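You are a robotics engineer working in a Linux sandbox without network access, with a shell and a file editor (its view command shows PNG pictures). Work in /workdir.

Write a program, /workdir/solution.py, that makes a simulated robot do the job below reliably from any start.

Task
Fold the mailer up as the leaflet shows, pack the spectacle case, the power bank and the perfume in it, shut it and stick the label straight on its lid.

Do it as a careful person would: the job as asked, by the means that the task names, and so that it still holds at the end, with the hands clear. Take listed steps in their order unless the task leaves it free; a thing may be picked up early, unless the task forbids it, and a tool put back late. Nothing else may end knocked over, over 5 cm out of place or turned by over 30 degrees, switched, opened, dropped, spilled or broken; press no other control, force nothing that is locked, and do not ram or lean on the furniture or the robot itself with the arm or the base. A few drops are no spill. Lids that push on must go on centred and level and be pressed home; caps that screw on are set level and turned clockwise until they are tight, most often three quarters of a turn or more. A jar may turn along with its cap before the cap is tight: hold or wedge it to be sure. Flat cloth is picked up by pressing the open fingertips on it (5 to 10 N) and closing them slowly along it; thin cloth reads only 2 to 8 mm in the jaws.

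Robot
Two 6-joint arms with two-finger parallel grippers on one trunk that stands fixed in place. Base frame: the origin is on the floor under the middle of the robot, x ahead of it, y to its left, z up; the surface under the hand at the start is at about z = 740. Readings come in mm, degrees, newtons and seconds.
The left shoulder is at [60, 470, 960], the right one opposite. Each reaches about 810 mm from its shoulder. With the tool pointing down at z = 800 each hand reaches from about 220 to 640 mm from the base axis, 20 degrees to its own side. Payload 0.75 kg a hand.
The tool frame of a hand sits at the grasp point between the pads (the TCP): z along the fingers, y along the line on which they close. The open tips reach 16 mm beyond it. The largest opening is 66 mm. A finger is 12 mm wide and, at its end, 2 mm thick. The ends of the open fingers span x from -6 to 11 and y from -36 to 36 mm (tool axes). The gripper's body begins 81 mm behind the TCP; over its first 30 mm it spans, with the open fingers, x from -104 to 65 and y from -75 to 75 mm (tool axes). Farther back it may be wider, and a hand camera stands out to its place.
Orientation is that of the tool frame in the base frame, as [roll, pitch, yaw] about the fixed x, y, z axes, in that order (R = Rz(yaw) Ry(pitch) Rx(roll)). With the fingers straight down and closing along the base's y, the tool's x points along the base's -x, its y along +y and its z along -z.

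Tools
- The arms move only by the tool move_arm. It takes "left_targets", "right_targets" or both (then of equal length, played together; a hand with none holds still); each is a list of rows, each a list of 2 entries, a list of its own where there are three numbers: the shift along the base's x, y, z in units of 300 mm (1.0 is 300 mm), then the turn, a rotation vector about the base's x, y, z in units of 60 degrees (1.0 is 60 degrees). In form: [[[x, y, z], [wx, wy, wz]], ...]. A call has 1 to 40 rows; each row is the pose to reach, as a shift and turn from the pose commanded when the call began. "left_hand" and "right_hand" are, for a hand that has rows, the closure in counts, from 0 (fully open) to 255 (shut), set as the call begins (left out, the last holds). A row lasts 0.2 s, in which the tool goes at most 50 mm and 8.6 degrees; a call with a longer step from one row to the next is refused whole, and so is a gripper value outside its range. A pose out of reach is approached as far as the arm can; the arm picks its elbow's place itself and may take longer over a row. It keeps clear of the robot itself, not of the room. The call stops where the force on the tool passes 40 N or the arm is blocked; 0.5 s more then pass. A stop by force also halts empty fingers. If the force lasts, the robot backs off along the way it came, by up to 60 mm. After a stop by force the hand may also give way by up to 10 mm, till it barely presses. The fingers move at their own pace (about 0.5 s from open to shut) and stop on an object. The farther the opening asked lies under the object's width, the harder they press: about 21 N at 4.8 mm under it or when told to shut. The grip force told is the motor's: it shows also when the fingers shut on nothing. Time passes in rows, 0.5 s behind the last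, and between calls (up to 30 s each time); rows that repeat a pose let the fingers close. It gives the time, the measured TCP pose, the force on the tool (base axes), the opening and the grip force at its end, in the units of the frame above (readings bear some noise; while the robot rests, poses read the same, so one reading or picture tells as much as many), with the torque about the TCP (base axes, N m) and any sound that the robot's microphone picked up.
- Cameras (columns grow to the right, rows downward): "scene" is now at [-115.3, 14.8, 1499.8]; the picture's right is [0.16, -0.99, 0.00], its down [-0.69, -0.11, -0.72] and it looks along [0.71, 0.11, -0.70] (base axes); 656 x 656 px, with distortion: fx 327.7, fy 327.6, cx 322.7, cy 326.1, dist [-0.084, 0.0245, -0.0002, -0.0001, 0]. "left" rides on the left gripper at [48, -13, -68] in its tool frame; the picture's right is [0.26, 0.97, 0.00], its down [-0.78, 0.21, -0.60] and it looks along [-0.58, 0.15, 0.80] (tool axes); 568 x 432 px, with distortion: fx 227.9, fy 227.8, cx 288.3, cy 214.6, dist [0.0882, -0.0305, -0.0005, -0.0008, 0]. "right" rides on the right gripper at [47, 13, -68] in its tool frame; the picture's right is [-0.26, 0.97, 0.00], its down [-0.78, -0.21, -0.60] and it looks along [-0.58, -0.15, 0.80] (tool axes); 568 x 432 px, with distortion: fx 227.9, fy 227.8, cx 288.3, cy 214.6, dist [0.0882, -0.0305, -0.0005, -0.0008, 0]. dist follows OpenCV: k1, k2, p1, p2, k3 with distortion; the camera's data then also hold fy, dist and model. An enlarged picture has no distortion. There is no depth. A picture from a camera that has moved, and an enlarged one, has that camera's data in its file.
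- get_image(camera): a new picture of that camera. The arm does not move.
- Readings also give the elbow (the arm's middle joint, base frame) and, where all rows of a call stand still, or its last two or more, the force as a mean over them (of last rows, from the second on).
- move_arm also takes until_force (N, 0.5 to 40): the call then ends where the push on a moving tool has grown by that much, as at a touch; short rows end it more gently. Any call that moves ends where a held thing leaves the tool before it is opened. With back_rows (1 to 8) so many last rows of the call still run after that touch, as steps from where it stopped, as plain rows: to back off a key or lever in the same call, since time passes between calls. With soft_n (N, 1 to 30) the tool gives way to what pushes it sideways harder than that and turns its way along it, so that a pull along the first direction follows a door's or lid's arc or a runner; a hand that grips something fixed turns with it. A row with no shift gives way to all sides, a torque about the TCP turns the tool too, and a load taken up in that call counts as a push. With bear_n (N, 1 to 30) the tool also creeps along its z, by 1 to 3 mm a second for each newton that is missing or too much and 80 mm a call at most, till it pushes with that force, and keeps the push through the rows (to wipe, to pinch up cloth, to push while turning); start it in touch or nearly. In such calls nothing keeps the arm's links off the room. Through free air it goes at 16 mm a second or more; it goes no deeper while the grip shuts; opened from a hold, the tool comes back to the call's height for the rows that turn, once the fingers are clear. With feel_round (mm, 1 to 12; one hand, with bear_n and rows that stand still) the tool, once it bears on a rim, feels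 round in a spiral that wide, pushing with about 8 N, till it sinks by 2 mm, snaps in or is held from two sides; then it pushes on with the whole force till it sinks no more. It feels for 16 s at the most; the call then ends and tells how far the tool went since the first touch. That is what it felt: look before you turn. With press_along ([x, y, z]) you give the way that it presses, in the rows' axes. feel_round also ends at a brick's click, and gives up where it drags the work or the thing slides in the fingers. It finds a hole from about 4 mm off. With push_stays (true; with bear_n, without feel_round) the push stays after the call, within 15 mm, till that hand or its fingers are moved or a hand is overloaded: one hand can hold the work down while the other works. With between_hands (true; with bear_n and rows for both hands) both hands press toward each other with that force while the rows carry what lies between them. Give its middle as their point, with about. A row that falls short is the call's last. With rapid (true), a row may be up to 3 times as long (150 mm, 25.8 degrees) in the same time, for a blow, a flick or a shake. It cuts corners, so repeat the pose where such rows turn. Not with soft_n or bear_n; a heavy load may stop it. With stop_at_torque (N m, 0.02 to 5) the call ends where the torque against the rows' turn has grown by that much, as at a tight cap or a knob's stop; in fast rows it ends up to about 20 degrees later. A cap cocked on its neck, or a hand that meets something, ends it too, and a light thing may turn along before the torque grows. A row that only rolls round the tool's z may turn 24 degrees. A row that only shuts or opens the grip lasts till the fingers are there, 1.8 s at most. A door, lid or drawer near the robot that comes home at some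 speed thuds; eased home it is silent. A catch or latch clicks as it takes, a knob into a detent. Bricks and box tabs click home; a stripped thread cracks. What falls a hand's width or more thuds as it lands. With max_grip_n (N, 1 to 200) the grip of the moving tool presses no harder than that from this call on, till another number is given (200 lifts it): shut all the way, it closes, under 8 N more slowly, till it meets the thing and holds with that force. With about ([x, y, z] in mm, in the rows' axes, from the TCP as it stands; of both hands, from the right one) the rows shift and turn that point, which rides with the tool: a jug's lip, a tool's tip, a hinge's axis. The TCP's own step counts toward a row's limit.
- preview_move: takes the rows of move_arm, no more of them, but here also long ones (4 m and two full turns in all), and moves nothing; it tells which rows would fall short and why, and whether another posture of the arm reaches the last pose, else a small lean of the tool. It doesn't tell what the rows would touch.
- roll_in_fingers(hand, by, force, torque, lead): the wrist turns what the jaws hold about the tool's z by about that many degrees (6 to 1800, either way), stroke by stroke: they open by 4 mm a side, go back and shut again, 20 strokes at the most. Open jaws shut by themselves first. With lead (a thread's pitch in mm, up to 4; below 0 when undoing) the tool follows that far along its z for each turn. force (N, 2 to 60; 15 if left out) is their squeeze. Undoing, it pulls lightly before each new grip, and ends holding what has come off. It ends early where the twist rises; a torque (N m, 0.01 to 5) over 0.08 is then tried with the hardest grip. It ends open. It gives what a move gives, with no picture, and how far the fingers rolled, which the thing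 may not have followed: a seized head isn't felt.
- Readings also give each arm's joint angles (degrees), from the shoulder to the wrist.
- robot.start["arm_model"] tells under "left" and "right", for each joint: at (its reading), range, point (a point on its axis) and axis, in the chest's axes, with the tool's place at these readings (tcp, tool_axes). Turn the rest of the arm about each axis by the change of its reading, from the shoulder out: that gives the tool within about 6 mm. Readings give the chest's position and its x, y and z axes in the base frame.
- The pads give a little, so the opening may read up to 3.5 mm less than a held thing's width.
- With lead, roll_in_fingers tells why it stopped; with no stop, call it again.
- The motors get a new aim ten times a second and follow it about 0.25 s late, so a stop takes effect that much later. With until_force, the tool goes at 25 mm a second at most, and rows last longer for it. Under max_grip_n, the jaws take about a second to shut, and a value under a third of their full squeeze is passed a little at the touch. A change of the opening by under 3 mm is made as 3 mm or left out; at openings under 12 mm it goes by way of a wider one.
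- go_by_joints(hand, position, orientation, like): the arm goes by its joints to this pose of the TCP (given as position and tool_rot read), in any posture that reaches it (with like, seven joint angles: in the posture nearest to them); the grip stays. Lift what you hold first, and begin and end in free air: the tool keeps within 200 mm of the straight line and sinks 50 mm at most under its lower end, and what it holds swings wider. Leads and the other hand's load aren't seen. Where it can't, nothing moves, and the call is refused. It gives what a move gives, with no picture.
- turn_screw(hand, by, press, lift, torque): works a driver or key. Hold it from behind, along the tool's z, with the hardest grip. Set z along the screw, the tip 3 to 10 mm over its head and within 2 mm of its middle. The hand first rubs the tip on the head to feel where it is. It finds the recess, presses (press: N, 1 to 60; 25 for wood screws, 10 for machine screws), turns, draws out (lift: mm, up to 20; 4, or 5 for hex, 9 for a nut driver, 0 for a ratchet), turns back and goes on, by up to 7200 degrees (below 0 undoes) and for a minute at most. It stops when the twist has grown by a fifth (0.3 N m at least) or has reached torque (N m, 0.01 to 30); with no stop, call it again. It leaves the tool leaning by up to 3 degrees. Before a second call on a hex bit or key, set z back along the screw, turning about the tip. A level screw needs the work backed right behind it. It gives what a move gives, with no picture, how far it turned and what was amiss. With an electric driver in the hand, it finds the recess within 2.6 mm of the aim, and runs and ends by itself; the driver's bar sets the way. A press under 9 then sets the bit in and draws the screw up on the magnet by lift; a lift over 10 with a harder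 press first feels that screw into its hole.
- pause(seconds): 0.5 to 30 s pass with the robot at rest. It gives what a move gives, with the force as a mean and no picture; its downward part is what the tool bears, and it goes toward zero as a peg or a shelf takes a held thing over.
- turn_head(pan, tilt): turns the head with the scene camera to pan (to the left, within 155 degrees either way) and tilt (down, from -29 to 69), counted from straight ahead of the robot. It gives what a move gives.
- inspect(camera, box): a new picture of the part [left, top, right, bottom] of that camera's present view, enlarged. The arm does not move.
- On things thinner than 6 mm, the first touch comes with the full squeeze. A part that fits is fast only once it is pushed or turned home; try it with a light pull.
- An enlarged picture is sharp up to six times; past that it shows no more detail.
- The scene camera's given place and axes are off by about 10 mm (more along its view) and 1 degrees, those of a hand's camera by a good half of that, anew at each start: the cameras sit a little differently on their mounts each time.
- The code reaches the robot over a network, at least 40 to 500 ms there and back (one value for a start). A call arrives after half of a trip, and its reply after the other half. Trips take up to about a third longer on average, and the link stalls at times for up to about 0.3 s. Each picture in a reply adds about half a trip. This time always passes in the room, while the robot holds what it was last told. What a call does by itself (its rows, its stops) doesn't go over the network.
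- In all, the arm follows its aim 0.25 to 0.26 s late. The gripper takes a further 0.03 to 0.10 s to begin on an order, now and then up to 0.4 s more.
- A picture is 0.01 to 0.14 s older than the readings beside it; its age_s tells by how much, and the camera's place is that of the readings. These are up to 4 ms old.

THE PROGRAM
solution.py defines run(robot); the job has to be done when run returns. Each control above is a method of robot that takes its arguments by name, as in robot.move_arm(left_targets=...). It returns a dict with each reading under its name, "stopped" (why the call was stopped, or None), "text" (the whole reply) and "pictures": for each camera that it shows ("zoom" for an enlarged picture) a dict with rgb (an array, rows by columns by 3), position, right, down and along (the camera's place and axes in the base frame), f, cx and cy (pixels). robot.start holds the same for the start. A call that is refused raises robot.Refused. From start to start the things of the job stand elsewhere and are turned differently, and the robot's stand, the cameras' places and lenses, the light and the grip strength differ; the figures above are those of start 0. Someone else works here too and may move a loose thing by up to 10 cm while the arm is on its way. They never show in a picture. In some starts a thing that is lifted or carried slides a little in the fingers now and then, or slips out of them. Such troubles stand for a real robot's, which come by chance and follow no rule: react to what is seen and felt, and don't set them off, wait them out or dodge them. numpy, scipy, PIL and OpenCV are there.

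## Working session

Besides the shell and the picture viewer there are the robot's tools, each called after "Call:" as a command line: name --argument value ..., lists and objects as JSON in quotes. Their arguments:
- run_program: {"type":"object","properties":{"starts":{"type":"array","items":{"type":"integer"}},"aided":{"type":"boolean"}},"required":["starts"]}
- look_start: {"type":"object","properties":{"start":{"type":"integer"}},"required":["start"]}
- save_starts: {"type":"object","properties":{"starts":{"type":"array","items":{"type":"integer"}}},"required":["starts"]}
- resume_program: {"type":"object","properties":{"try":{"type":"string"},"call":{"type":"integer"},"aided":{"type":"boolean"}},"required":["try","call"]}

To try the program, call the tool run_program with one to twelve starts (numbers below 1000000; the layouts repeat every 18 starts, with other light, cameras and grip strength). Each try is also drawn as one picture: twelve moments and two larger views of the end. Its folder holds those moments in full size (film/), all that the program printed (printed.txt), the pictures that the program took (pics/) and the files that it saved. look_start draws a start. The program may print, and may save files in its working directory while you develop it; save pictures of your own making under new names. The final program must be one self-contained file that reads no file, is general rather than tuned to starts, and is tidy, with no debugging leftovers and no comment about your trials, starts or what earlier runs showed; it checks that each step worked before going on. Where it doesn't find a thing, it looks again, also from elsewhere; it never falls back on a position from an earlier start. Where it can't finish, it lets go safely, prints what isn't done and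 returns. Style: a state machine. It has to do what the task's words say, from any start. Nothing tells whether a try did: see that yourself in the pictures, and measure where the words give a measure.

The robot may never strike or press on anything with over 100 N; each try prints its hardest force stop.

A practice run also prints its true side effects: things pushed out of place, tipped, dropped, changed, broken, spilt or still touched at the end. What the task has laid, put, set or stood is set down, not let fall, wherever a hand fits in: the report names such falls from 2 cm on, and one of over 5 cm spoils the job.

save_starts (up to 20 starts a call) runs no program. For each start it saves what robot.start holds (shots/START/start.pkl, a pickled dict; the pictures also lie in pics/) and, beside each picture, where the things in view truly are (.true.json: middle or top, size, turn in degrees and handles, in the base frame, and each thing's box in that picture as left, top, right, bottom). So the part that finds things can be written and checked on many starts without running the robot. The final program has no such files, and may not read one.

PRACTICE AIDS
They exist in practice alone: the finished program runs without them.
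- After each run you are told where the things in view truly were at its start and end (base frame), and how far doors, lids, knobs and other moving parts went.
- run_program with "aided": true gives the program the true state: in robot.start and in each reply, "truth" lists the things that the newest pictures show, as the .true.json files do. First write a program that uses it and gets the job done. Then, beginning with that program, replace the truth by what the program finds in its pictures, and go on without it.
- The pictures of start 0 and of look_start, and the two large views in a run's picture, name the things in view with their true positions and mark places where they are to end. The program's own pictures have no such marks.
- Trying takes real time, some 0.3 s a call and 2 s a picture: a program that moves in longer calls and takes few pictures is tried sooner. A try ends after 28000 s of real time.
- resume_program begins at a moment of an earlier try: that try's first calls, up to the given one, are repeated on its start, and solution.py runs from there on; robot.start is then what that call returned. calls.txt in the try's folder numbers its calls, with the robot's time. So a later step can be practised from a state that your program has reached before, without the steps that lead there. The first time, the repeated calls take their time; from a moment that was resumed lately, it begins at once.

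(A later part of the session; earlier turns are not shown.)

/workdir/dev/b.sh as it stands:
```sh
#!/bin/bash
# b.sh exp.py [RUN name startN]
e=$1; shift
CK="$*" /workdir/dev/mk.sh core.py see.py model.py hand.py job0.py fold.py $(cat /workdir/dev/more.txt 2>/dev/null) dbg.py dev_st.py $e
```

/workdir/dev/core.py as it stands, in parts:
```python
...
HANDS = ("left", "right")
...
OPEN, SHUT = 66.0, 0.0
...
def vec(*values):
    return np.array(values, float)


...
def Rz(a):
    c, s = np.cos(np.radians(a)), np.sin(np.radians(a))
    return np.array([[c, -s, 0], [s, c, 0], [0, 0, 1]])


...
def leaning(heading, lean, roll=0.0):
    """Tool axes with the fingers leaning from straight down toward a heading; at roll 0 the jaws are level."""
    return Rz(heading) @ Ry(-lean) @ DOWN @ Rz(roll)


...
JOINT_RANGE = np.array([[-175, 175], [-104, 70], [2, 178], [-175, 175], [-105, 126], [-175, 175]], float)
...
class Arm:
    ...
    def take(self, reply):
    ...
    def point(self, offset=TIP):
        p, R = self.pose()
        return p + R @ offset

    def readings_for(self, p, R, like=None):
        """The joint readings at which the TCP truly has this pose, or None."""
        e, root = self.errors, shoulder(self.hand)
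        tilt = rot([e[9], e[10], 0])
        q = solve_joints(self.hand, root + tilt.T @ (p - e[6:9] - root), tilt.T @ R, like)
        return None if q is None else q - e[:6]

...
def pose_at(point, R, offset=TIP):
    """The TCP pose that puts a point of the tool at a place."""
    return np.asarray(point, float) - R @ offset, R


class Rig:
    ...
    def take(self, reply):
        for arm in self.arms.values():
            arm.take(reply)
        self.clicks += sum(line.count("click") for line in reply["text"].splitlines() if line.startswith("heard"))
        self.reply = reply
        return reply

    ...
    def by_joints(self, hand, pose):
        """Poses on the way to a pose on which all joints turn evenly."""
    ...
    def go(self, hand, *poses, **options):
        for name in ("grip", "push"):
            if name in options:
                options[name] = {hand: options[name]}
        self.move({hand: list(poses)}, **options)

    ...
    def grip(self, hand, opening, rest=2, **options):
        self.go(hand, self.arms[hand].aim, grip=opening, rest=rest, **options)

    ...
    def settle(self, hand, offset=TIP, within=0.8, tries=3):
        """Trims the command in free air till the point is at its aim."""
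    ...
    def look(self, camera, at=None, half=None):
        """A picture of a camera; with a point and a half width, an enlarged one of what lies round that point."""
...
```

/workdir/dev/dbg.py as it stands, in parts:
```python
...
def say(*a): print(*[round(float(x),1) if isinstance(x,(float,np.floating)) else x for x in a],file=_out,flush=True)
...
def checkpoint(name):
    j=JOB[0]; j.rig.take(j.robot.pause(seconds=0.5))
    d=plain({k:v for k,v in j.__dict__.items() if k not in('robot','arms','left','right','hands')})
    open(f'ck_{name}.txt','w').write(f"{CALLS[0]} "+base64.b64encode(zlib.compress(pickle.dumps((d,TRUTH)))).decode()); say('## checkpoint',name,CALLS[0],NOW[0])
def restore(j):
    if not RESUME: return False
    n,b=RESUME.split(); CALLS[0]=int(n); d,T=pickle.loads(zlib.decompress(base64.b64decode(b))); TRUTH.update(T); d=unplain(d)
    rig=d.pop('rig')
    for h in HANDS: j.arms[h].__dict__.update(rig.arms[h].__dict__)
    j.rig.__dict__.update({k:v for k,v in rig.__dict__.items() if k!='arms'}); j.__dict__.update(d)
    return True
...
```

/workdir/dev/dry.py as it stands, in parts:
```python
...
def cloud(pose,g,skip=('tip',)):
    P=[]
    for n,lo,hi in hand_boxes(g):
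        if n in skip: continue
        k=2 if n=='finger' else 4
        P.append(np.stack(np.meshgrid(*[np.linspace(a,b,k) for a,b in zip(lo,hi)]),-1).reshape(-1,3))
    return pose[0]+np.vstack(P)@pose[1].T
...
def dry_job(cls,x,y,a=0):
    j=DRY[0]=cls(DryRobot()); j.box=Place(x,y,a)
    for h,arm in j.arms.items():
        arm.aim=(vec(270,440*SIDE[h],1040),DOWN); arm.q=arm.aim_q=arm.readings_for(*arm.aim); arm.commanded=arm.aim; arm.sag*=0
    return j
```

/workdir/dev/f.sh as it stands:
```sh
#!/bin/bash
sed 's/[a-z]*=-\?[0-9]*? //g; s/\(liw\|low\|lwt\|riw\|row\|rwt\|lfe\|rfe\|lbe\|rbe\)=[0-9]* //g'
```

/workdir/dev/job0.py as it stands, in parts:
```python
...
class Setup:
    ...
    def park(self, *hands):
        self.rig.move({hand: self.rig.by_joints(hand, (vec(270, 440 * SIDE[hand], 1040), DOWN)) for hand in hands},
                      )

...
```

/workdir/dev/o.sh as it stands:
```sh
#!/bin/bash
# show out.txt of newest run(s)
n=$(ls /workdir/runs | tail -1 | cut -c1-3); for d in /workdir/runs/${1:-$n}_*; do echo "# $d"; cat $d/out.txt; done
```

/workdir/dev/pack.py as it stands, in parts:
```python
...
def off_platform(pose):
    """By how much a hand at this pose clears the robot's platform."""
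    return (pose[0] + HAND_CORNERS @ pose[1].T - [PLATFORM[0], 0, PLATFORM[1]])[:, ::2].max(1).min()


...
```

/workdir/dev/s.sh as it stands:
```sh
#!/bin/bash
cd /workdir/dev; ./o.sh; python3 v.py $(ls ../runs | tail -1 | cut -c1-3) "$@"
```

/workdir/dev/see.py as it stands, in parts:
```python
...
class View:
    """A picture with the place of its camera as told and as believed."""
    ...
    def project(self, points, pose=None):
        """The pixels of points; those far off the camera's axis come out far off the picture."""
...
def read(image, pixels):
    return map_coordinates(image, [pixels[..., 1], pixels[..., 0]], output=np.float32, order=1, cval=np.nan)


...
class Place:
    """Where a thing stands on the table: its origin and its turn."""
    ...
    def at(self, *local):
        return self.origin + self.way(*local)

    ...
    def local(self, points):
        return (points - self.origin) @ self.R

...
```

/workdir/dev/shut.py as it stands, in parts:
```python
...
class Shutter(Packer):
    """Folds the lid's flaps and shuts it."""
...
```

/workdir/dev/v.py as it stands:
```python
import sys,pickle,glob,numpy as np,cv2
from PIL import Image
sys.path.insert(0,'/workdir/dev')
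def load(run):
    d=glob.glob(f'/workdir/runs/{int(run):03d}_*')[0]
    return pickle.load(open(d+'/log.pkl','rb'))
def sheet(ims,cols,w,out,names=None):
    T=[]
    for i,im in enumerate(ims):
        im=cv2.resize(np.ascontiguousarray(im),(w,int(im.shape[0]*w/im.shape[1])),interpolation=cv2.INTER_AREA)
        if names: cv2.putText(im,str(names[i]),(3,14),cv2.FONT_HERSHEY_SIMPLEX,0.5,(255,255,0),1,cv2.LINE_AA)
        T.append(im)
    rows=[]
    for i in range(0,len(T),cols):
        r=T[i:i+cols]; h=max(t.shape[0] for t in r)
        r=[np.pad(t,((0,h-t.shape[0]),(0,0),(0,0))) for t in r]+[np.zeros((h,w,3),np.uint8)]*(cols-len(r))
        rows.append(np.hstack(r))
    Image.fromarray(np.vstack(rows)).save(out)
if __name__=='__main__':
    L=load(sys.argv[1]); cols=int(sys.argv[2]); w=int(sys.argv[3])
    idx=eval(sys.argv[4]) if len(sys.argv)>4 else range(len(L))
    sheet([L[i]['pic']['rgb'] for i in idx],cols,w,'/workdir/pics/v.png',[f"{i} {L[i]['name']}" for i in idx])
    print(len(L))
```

View /workdir/pics/v.png

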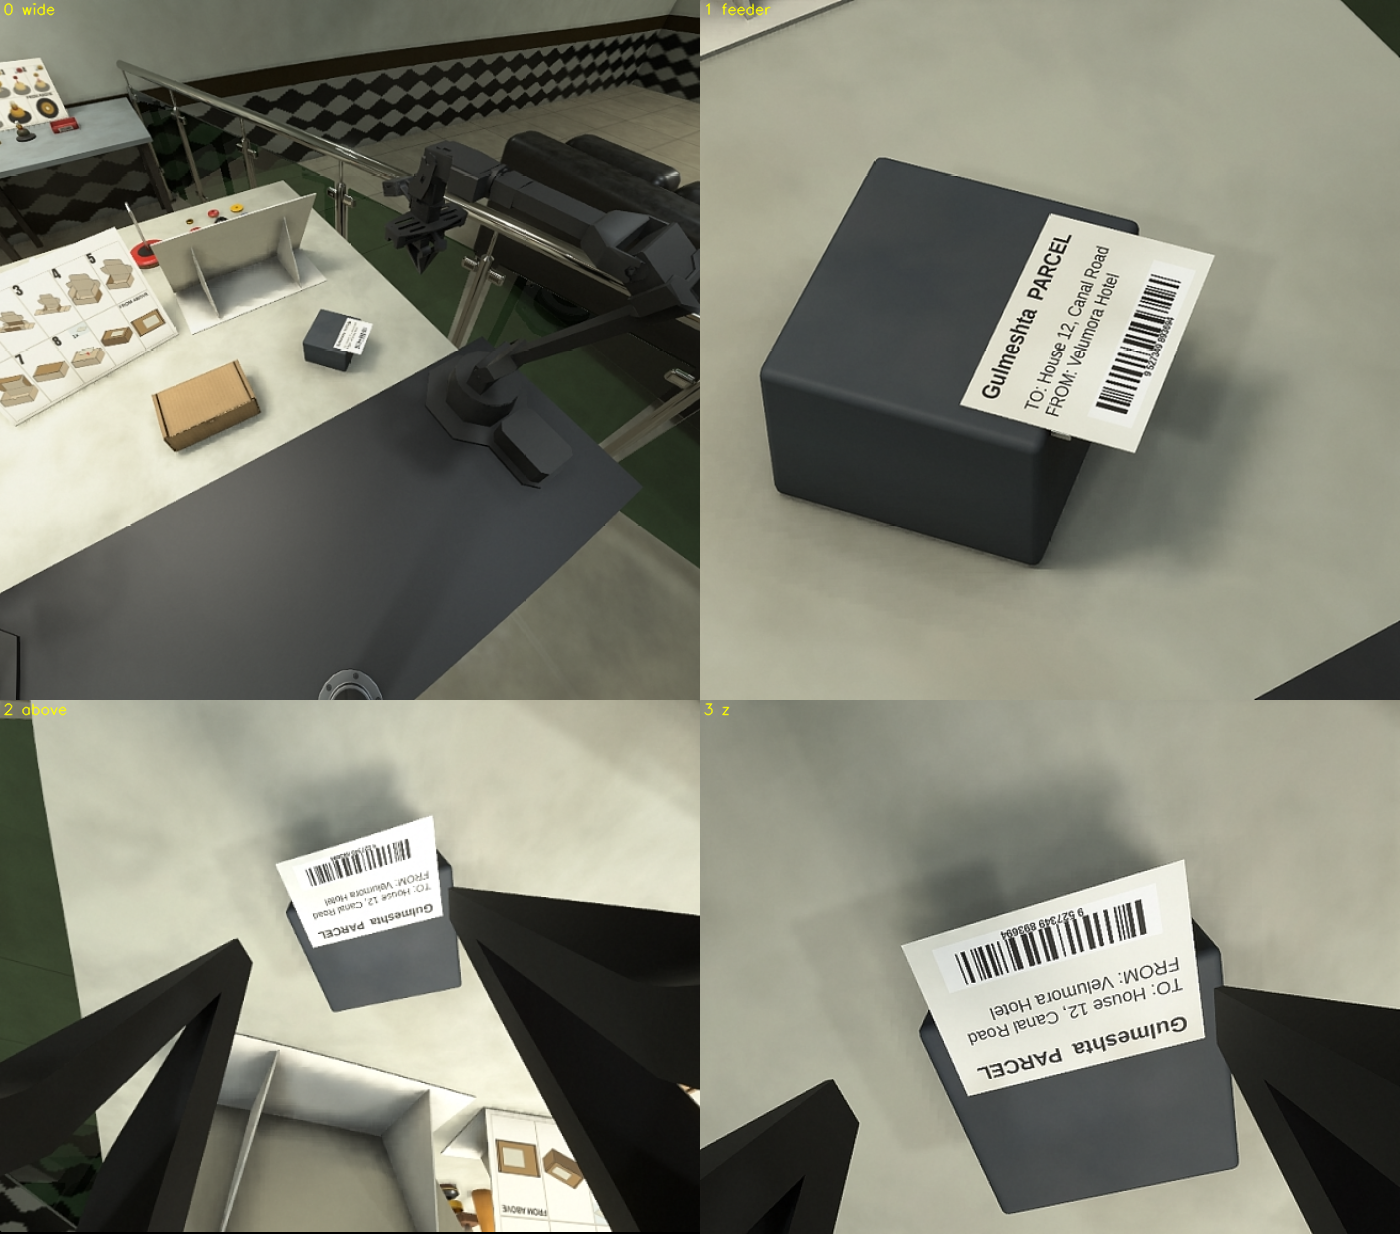

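```bash
cd /workdir/dev; python3 - <<'E'
import pickle,numpy as np,cv2,json
from v import sheet
ims=[]
exec(open('core.py').read()+open('see.py').read())
for k in range(18):
    s=pickle.load(open(f'../shots/{k}/start.pkl','rb')); v=View(s['pictures']['scene'])
    y,z=np.meshgrid(np.arange(450,-450,-1.5),np.arange(1000,735,-1.5))
    P=np.stack([640+(z-740)*0.45,y,z],-1)
    ims.append(np.nan_to_num(np.stack([read(v.rgb[...,c].astype(np.float32),v.project(P)) for c in range(3)],-1)).astype(np.uint8))
sheet(ims,3,600,'../pics/v.png',list(range(18)))
d=json.load(open('../shots/5/pics/000_scene.true.json')); print(d.keys())
E
```

```text
dict_keys(['time_s', 'things'])
```

View /workdir/pics/v.png

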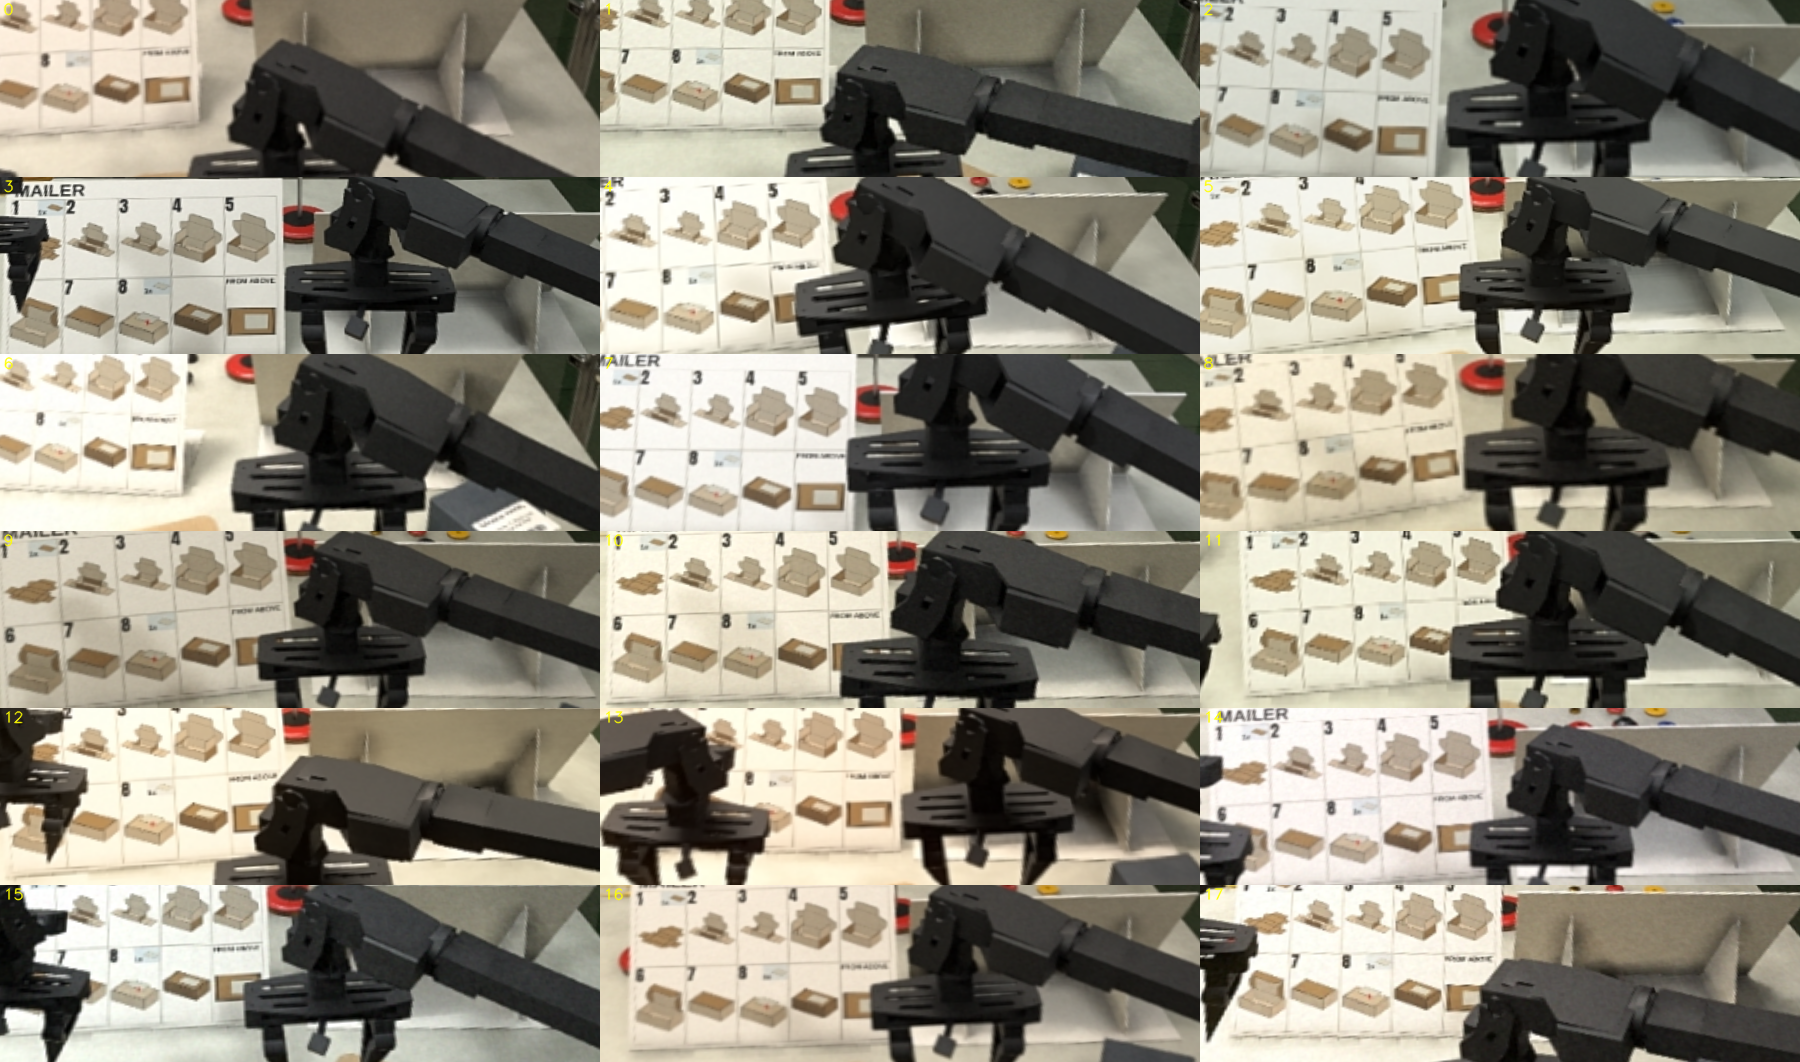

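```bash
cd /workdir/dev; cat > t26.py <<'E'
import sys
exec(''.join(open(f).read() for f in ['core.py','see.py','model.py','hand.py','job0.py','fold.py']+open('more.txt').read().split()+['dry.py']))
LAB=[(390,-274,-107),(459,-283,-114),(381,-315,-85),(383,-374,-81),(434,-290,-127),(349,-355,-51),(566,-286,-59),(240,-293,-127),(397,-391,-86),(423,-341,-122),(314,-356,-76),(390,-415,-93),(338,-317,-95),(500,-374,-80),(266,-387,-79),(422,-345,-92),(488,-305,-113),(471,-312,-54)]
j=dry_job(Shutter,400,15,0)
def room(arm,p,R):
    best=-99
    for like in (vec(0,0,90,0,60,0),vec(0,0,90,0,-60,0)):
        q=arm.readings_for(p,R,like)
        if q is None: continue
        r=min((q-JOINT_RANGE[:,0]).min(),(JOINT_RANGE[:,1]-q).min(),abs(q[4])-8,q[2]-18)
        if r>best: best=r; room.q=q
    return best
def boxdist(P,place,lo,hi):
    L=place.local(P); d=np.maximum(np.array(lo)-L,L-np.array(hi)); return (np.linalg.norm(np.maximum(d,0),axis=1)+np.minimum(d.max(1),0)).min()
tilt=float(sys.argv[1])
for k,(x,y,a) in enumerate(LAB):
    lab=Place(x,y,a+90,815); out=[]
    for hand in HANDS:
      for h in range(-105,106,15):
        spot=vec(-25,-np.clip(h/45,-1,1)*42 if abs(h)>20 else 0,0); best=None
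        for side in (0,180):
            Rl=leaning(h,90-tilt,90+side)
            pose=pose_at(lab.at(spot),lab.R@Rl,vec(0,0,12)); arm=j.arms[hand]
            r=room(arm,*pose); 
            if r<6: continue
            q=room.q
            P=cloud(pose,14); pl=off_platform(pose); fd=boxdist(P,lab,(-9,-60,-75),(109,60,0)); bx=boxdist(P,j.box,(-61,-100,0),(61,100,66))
            if pl<4 or fd<2 or bx<8 or P[:,1].min()<-600 or P[:,2].min()<745: continue
            puts=''
            for turn in (0,180):
                put=pose_at(j.box.at(vec(0,-20,72)+Rz(turn)@spot),Rz(turn)@Rl,vec(0,0,12))
                if room(arm,*put)>6 and off_platform(put)>4: puts+='u' if turn==0 else 'd'; puts+='-' if room.q[4]<0 else ''
            if puts: out.append(f"{hand[0]}{h}{'AB'[side>0]}{'-' if q[4]<0 else ''}:{puts}")
    print(k,(x,y,a+90),' '.join(out))
E
python3 t26.py 25; echo; python3 t26.py 40
```

```text
0 (390, -274, -17) r-15A:u r-15B:u r0A:u r0B:u r15A:u- r15B:u r30A:u- r30B:u r45A-:u- r45B-:u- r60A-:u- r60B:u- r75A:u r75B:u- r90A:u r90B:u-
1 (459, -283, -24) r-15A:u r-15B:u r0A:u r0B:u r15A:u- r15B:u r30A-:u- r30B-:u r45A-:u- r45B-:u- r60A-:u- r60B-:u- r75A:u r75B:u- r90A:u r90B:u-
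2 (381, -315, 5) r-90A:d r-90B:d- r-75A:d r-75B:d r-60A:d r-60B:d r-15A:u r-15B:u r0A:u r0B:u r15A-:u- r15B-:u r30A-:u- r30B:u r45A:u- r45B:u- r60A:u- r60B:u- r75A:u r75B:u- r90A:u r90B:u-
3 (383, -374, 9) r-90A:d r-90B:d- r-75A:d r-75B:d r-60A:d r-60B:d r-15A:u r-15B:u r0A-:u r0B-:u r15A-:u- r15B-:u r30A:u- r30B:u
4 (434, -290, -37) r-15A:u r-15B:u r0A:u r0B:u r15A:u- r15B:u r30A:u- r30B:u r45A:u- r45B:u- r60A-:u- r60B-:u- r75A-:u r75B-:u- r90A:u r90B:u-
5 (349, -355, 39) r-90B:d- r-15A-:u r-15B-:u r0A:u r0B:u r15A:u- r15B:u r90A:u r90B:u-
6 (566, -286, 31) r-90A:d r-90B:d- r-75A:d r-75B:d r-60A:d r-60B:d r-15A-:u r-15B-:u r0A-:u r0B-:u r15A:u- r15B-:u r30A:u- r30B:u r45A:u- r45B:u- r60A:u- r60B:u- r75A:u r75B:u-
7 (240, -293, -37) l-60B:u- r-90A:d r-90B:d- r-75B:d r-60B:d
8 (397, -391, 4) r-90A:d r-90B:d- r-75A:d r-75B:d r-60A:d r-60B:d r-15A:u r-15B:u r0A-:u r0B-:u r15A-:u- r15B-:u r30A:u- r30B:u
9 (423, -341, -32) r-75A:d r-75B:d r-60A:d r-60B:d r-15A:u r-15B:u r0A:u r0B:u r15A:u- r15B:u r30A:u- r30B:u r45A-:u- r45B-:u- r60A-:u- r60B-:u- r75A:u r75B:u- r90A:u r90B:u-
10 (314, -356, 14) r-90B:d-
11 (390, -415, -3) r-90A:d r-90B:d- r-75A:d r-75B:d r-60A:d r-60B:d r-15A:u r-15B:u r0A:u r0B-:u r15A-:u- r15B-:u r30A:u- r30B:u
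12 (338, -317, -5) r-90A:d r-90B:d- r-75A:d r-75B:d r-60B:d r60A:u- r75A:u r90A:u r90B:u-
13 (500, -374, 10) r-90A:d r-90B:d- r-75A:d r-75B:d r-60A:d r-60B:d r-15A-:u r-15B-:u r0A-:u r0B-:u r15A-:u- r15B-:u r30A:u- r30B:u
14 (266, -387, 11) 
15 (422, -345, -2) r-90A:d r-90B:d- r-75A:d r-75B:d r-60A:d r-60B:d r-15A:u r-15B:u r0A:u r0B:u r15A-:u- r15B-:u r30A-:u- r30B-:u r45A:u- r45B:u- r60A:u- r60B:u-
16 (488, -305, -23) r-15A:u r-15B:u r0A:u r0B:u r15A:u- r15B:u r30A-:u- r30B-:u r45A-:u- r45B-:u- r60A-:u- r60B-:u- r75A:u r75B:u- r90A:u r90B:u-
17 (471, -312, 36) r-90A:d r-90B:d- r-75A:d r-75B:d r-60A:d r-60B:d r-15A-:u r-15B-:u r0A-:u r0B-:u r15A:u- r15B:u r30A:u- r30B:u r45A:u- r45B:u- r60A:u- r60B:u- r75A:u r75B:u- r90A:u r90B:u-

0 (390, -274, -17) r-90A:d r-90B:d- r-75A:d r-75B:d- r-60A:d r-60B:d- r-45A:d r-45B:d r-15A:u- r-15B:u r0A:u- r0B:u r15A:u- r15B:u r30A-:u- r30B:u r45A-:u- r45B-:u- r60A-:u- r60B-:u- r75A:u r75B-:u- r90A:u r90B:u-
1 (459, -283, -24) r-75A:d r-75B:d- r-60A:d r-60B:d- r-45A:d r-45B:d r-15A-:u- r-15B:u r0A:u- r0B:u r15A-:u- r15B:u r30A-:u- r30B:u r45A-:u- r45B-:u- r60A-:u- r60B-:u- r75A:u r75B-:u- r90A:u r90B:u-
2 (381, -315, 5) r-90A:d r-90B:d- r-75A:d r-75B:d- r-60A:d r-60B:d- r-45A:d r-45B:d r-15A:u- r-15B:u r0A-:u- r0B:u r15A-:u- r15B-:u r30A-:u- r30B-:u r45A:u- r45B:u- r60A:u- r60B:u- r75A:u r75B:u- r90A:u r90B:u-
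3 (383, -374, 9) r-90A:d r-90B:d- r-75A:d r-75B:d- r-60A:d r-60B:d- r-45A:d r-45B:d r-15A-:u- r-15B:u r0A-:u- r0B-:u r15A-:u- r15B-:u r30A:u- r30B-:u
4 (434, -290, -37) r-75A:d r-75B:d- r-60A:d r-60B:d- r-45A:d r-45B:d r-15A:u- r-15B:u r0A:u- r0B:u r15A:u- r15B:u r30A-:u- r30B:u r45A-:u- r45B:u- r60A-:u- r60B-:u- r75A-:u r75B-:u- r90A:u r90B-:u-
5 (349, -355, 39) r-90A:d r-90B:d- r-15A-:u- r-15B-:u r0A:u- r0B-:u r15A:u- r15B:u r30A:u- r30B:u r90A:u r90B:u-
6 (566, -286, 31) r-90A:d r-90B:d- r-75A-:d r-75B:d- r-60A-:d r-60B:d- r-45A-:d r-45B:d r-15A-:u- r-15B-:u r0A-:u- r0B-:u r15A:u- r15B-:u r30A:u- r30B-:u r45A:u- r45B-:u- r60A:u- r60B:u- r75A:u r75B:u-
7 (240, -293, -37) l-45A:u- l-45B:u- r-90A:d r-90B:d- r-75A:d r-75B:d- r-60A:d r-60B:d- r-45A:d r-45B:d
8 (397, -391, 4) r-90A:d r-90B:d- r-75A:d r-75B:d- r-60A:d r-60B:d- r-45A:d r-45B:d r-15A-:u- r-15B:u r0A-:u- r0B-:u r15A-:u- r15B-:u r30A:u- r30B-:u
9 (423, -341, -32) r-90A:d r-90B:d- r-75A:d r-75B:d- r-60A:d r-60B:d- r-45A:d r-45B:d r-15A:u- r-15B:u r0A:u- r0B:u r15A:u- r15B:u r30A-:u- r30B:u r45A-:u- r45B-:u- r60A-:u- r60B-:u- r75A:u r75B-:u- r90A:u r90B:u-
10 (314, -356, 14) r-90A:d r-90B:d- r45A:u- r45B:u-
11 (390, -415, -3) r-90A:d r-90B:d- r-75A:d r-75B:d- r-60A:d r-60B:d- r-45A:d r-45B:d r-15A:u- r-15B:u r0A-:u- r0B-:u r15A-:u- r15B-:u r30A:u- r30B-:u
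12 (338, -317, -5) r-90A:d r-90B:d- r-75A:d r-75B:d- r-60A:d r-60B:d- r-45A:d r-45B:d r60A:u- r60B:u- r75A:u r75B:u- r90A:u r90B:u-
13 (500, -374, 10) r-90A:d r-90B:d- r-75A:d r-75B:d- r-60A:d r-60B:d- r-45A-:d r-45B:d r-15A-:u- r-15B:u r0A-:u- r0B-:u r15A-:u- r15B-:u r30A:u- r30B-:u
14 (266, -387, 11) 
15 (422, -345, -2) r-90A:d r-90B:d- r-75A:d r-75B:d- r-60A:d r-60B:d- r-45A:d r-45B:d r-15A:u- r-15B:u r0A-:u- r0B:u r15A-:u- r15B-:u r30A-:u- r30B-:u r45A:u- r45B-:u- r60A:u- r60B:u- r75A:u r75B:u- r90A:u r90B:u-
16 (488, -305, -23) r-75A:d r-75B:d- r-60A:d r-60B:d- r-45A:d r-45B:d r-15A-:u- r-15B:u r0A:u- r0B:u r15A-:u- r15B:u r30A-:u- r30B-:u r45A-:u- r45B-:u- r60A:u- r60B-:u- r75A:u r75B-:u- r90A:u r90B:u-
17 (471, -312, 36) r-90A:d r-90B:d- r-75A:d r-75B:d- r-60A:d r-60B:d- r-45A-:d r-45B:d r-15A-:u- r-15B-:u r0A:u- r0B-:u r15A:u- r15B-:u r30A:u- r30B:u r45A:u- r45B-:u- r60A:u- r60B:u- r75A:u r75B:u- r90A:u r90B:u-
```

```bash
cd /workdir/dev; python3 t26.py 55 | sed 's/[AB]-\?:[ud-]*//g' | python3 -c "
import sys
for l in sys.stdin: 
    a=l.split(); print(*a[:4],*dict.fromkeys(a[4:]))"
cat > e31.py <<'E'
def lab_st(tag,at,half=110):
    j=JOB[0]; j.rig.look('scene',at,half,name=tag); t=TRUTH['label']; a=j.arms['right']
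    say(tag,'tip',a.point(),'F',a.force,'g',a.gap,'label',t['centre'],t['size'],t['yaw'],t['tilt'],t['foot_top_z'],'feeder',TRUTH['label feeder']['centre'][:2],TRUTH['label feeder']['yaw'])
@guarded
def run(robot):
    j=JOB[0]=Shutter(robot); rig=j.rig; L,R=j.hands; restore(j)
    j.park('left','right')
    t=TRUTH['label']; lab=Place(t['centre'][0]+j.bias[0],t['centre'][1]+j.bias[1],t['yaw']+90,815); say(j.bias)
    rig.take(robot.turn_head(pan=-25,tilt=55)); rig.look('scene',name='wide')
    Rl=lab.R@leaning(0,60,90); off=vec(0,0,12)
    def at(x,z): return pose_at(lab.at(x,0,z),Rl,off)
    say(R.arm.readings_for(*at(-25,0)),off_platform(at(-50,8)))
    rig.go('right',*rig.by_joints('right',at(-50,70)),at(-48,5),grip=26); rig.settle('right'); lab_st('before',lab.at(-20,0,0)); rig.look('right',name='hand')
    rig.go('right',at(-25,0),step=6); rig.settle('right'); lab_st('round',lab.at(-20,0,0)); rig.look('right',name='hand')
    rig.grip('right',SHUT,rest=3); lab_st('shut',lab.at(-20,0,0))
    for x,z in ((-27,8),(-32,18),(-38,30),(-45,45),(-45,80)):
        rig.go('right',at(x,z),step=5,rest=1); lab_st('lift',lab.at(-20,0,z/2))
    rig.look('right',name='hand')
    checkpoint('o')
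E
./b.sh e31.py 063 n start5
```

```text
0 (390, -274, -17) r-90 r-75 r-60 r-45 r-15 r0 r15 r30 r75 r90
1 (459, -283, -24) r-90 r-75 r-60 r-45 r-15 r0 r15 r30 r75 r90
2 (381, -315, 5) r-90 r-75 r-60 r-45 r-15 r0 r75 r90
3 (383, -374, 9) r-90 r-75 r-60 r-45 r-15 r30 r75 r90
4 (434, -290, -37) r-90 r-75 r-60 r-45 r-15 r0 r15 r30 r90
5 (349, -355, 39) r-90 r-75 r-60 r-45 r0 r15 r30 r75 r90
6 (566, -286, 31) r-90 r-75 r-60 r-45 r15 r30 r75 r90
7 (240, -293, -37) r-90 r-75 r-60 r-45
8 (397, -391, 4) r-90 r-75 r-60 r-45 r-15 r30 r90
9 (423, -341, -32) r-90 r-75 r-60 r-45 r-15 r0 r15 r30 r75 r90
10 (314, -356, 14) r-90 r-75 r30 r75 r90
11 (390, -415, -3) r-90 r-75 r-60 r-45 r-15 r0 r30
12 (338, -317, -5) r-90 r-75 r-60 r-45 r-15 r0 r15 r75 r90
13 (500, -374, 10) r-90 r-75 r-60 r-45 r30 r75 r90
14 (266, -387, 11) r75 r90
15 (422, -345, -2) r-90 r-75 r-60 r-45 r-15 r0 r75 r90
16 (488, -305, -23) r-90 r-75 r-60 r-45 r-15 r0 r15 r75 r90
17 (471, -312, 36) r-90 r-75 r-60 r-45 r15 r30 r75 r90
resume 063_start5 call 540
```

Call:
resume_program --try "063_start5" --call 540 --aided true

```text
start 5: the program ran to its end; ended at 800 s after 29 calls; force stops 0; side effects: lp label feed tipped; lp label is still touched; picture: runs/065_start5/film.png
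truly, at the start (base frame, mm): mailer middle [298.0, 5.0, 741.0], turned -68.0 degrees; spectacle case middle [339.0, 521.0, 753.0], turned 92.0 degrees; mailer inside top [302.0, 6.0, 743.0], turned -68.0 degrees; power bank middle [429.0, 335.0, 750.0], turned 102.0 degrees; perfume middle [271.0, 335.0, 753.0], turned -89.0 degrees; label middle [349.0, -355.0, 815.0], turned -51.0 degrees; mailer right outer wall middle [346.0, -116.0, 741.0], turned to -0.0 degrees (shut 90.0, open 0.0); mailer back wall middle [383.0, 38.0, 741.0], turned to -0.0 degrees (shut 90.0, open 0.0); mailer right back ear middle [426.0, -75.0, 741.0], turned to 0.0 degrees (shut 90.0, open 0.0); mailer right wall top middle [359.0, -148.0, 741.0], turned to 0.0 degrees (shut 90.0, open 0.0); mailer front wall middle [214.0, -28.0, 741.0], turned to 0.0 degrees (shut 90.0, open 0.0); mailer right front ear middle [260.0, -141.0, 741.0], turned to -0.0 degrees (shut 90.0, open 0.0); mailer right inner wall middle [372.0, -180.0, 741.0], turned to 0.0 degrees (shut 90.0, open 0.0); mailer right lid wing middle [506.0, -31.0, 741.0], turned to 0.0 degrees (shut 90.0, open 0.0); mailer lid middle [465.0, 71.0, 741.0], turned to -0.0 degrees (shut 90.0, open 0.0); mailer left back ear middle [336.0, 151.0, 741.0], turned to 0.0 degrees (shut 90.0, open 0.0)
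truly, at the end (base frame, mm): label middle [320.0, -371.0, 868.0], turned -49.0 degrees; label feeder middle [331.0, -361.0, 807.0], turned -49.0 degrees; mailer right wall top middle [375.0, -85.0, 805.0], turned to 80.3 degrees (shut 90.0, open 0.0); mailer right outer wall middle [375.0, -89.0, 773.0], turned to 89.6 degrees (shut 90.0, open 0.0); mailer right inner wall middle [376.0, -81.0, 775.0], turned to 98.9 degrees (shut 90.0, open 0.0); mailer lid middle [379.0, 10.0, 802.0], turned to 91.4 degrees (shut 90.0, open 0.0); mailer front wall middle [319.0, 12.0, 773.0], turned to 89.3 degrees (shut 90.0, open 0.0); mailer tuck flap middle [322.0, 12.0, 772.0], turned to 88.2 degrees (shut 90.0, open 0.0); mailer left wall top middle [381.0, 105.0, 805.0], turned to 81.6 degrees (shut 90.0, open 0.0); mailer left outer wall middle [381.0, 108.0, 773.0], turned to 89.6 degrees (shut 90.0, open 0.0); mailer back wall middle [437.0, 8.0, 773.0], turned to 90.9 degrees (shut 90.0, open 0.0); mailer left inner wall middle [381.0, 101.0, 774.0], turned to 97.7 degrees (shut 90.0, open 0.0); mailer left lid wing middle [382.0, 96.0, 779.0], turned to 93.2 degrees (shut 90.0, open 0.0); basket middle [505.0, 685.0, 756.0], turned -90.0 degrees
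truly, parts that move: mailer right outer wall turns from 90 (shut) to 0 (open) degrees: -0 at the start, -0 to 89.6 on the way, 89.6 at the end; mailer back wall turns from 90 (shut) to 0 (open) degrees: -0 at the start, -0 to 90.9 on the way, 90.9 at the end; mailer right back ear turns from 90 (shut) to 0 (open) degrees: 0 at the start, 0 to 0 on the way, 0 at the end; mailer right wall top turns from 90 (shut) to 0 (open) degrees: 0 at the start, 0 to 80.3 on the way, 80.3 at the end; mailer front wall turns from 90 (shut) to 0 (open) degrees: 0 at the start, 0 to 89.3 on the way, 89.3 at the end; mailer right front ear turns from 90 (shut) to 0 (open) degrees: -0 at the start, -0 to -0 on the way, -0 at the end; mailer right inner wall turns from 90 (shut) to 0 (open) degrees: 0 at the start, 0 to 98.9 on the way, 98.9 at the end; mailer right lid wing turns from 90 (shut) to 0 (open) degrees: 0 at the start, 0 to 91.8 on the way, 91.8 at the end
```

```bash
cd /workdir/dev; ./s.sh 4 420 "range(1,12)" | ./f.sh
```

```text
# /workdir/runs/065_start5
[3.2 6.  1.1]
[ -5.2  19.7 166.  135.7  64.5 -93.3] 0.3
before tip [ 317.9 -376.8  818.3] F [ 2.4 -0.3  1.3] g 26.0 label [349.0, -355.0, 815.0] [100.0, 66.0, 0.0] -51.0 0 [815.0, 816.0] feeder [388.0, -324.0] -51.0
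round tip [ 334.6 -361.5  813.3] F [ 1.9 -0.4  1.2] g 26.0 label [349.0, -355.0, 815.0] [100.0, 66.0, 0.0] -51.0 0 [815.0, 816.0] feeder [388.0, -324.0] -51.0
shut tip [ 334.2 -362.   814. ] F [-4.4 -4.3  9.3] g 4.4 label [349.0, -355.0, 816.0] [100.0, 66.0, 0.0] -51.0 0 [815.0, 817.0] feeder [388.0, -324.0] -51.0
lift tip [ 334.3 -361.4  821.9] F [ 10.7   6.8 -11.8] g 0.2 label [348.0, -356.0, 821.0] [100.0, 66.0, 0.0] -50.0 0 [815.0, 827.0] feeder [387.0, -324.0] -50.0
lift tip [ 326.1 -366.4  825.4] F [  5.4   2.7 -18.6] g 0.2 label [339.0, -361.0, 824.0] [100.0, 66.0, 0.0] -50.0 1 [817.0, 831.0] feeder [377.0, -330.0] -50.0
lift tip [ 319.2 -370.5  836.9] F [  6.7   2.5 -20.2] g 0.2 label [333.0, -365.0, 833.0] [100.0, 66.0, 0.0] -50.0 7 [824.0, 842.0] feeder [367.0, -336.0] -50.0
lift tip [ 312.6 -374.5  851.8] F [  6.    1.4 -19.2] g 0.2 label [325.0, -369.0, 846.0] [100.0, 66.0, 0.0] -50.0 16 [833.0, 858.0] feeder [354.0, -345.0] -50.0
lift tip [ 309.4 -374.9  882.4] F [  2.1   0.4 -20.9] g 1.4 label [320.0, -371.0, 868.0] [100.0, 66.0, 0.0] -49.0 40 [846.0, 889.0] feeder [331.0, -361.0] -49.0
## checkpoint o 569 800.4
real 46 robot 800.4 calls 569
12
```

View /workdir/pics/v.png

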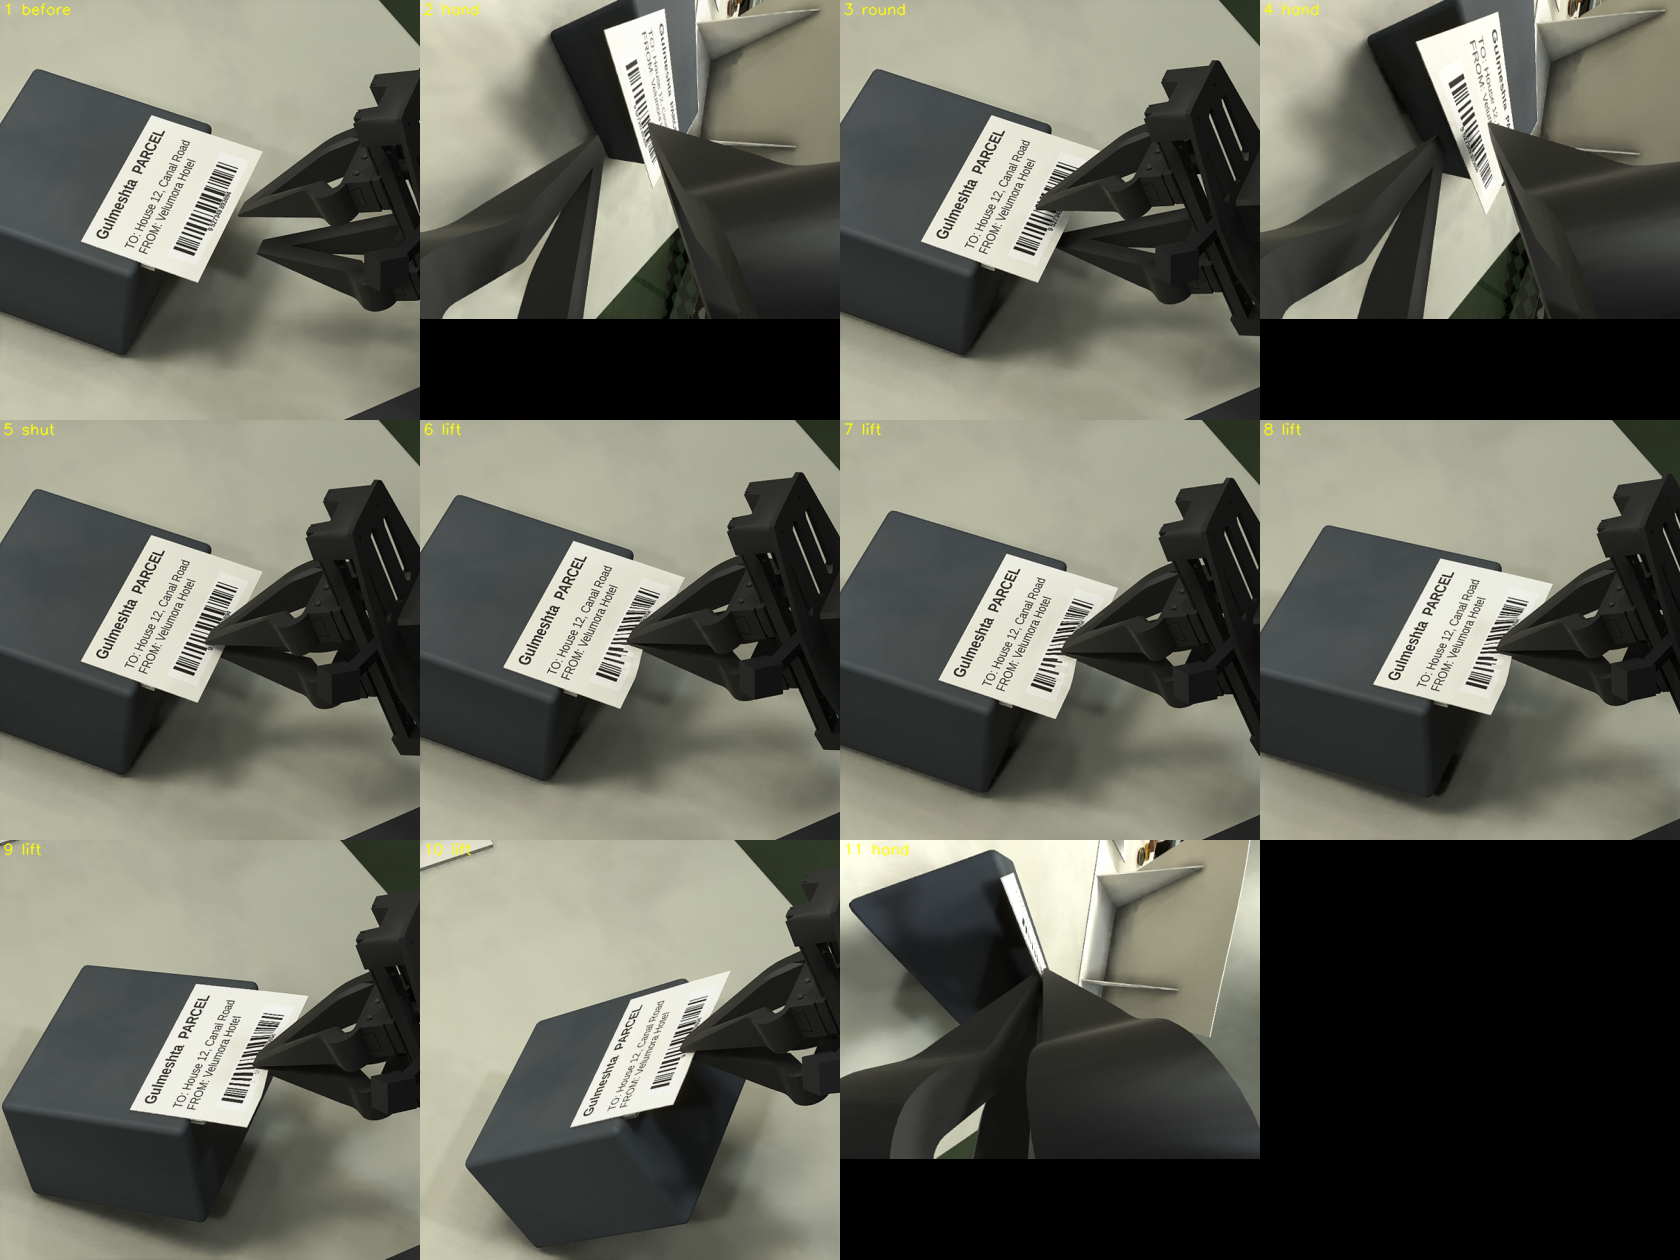

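```bash
cd /workdir/dev; python3 - <<'E'
from v import *
L=load(65)
ims=[]
for i in (3,5,6,8,9,10):
    im=L[i]['pic']['rgb']; h,w=im.shape[:2]; im=im[int(.22*h):int(.78*h),int(.17*w):int(.78*w)]
    ims.append((255*(im/255.)**0.6).astype(np.uint8))
sheet(ims,3,620,'../pics/v.png',[3,5,6,8,9,10]); print(L[3]['pic']['rgb'].shape)
E
```

```text
(656, 656, 3)
```

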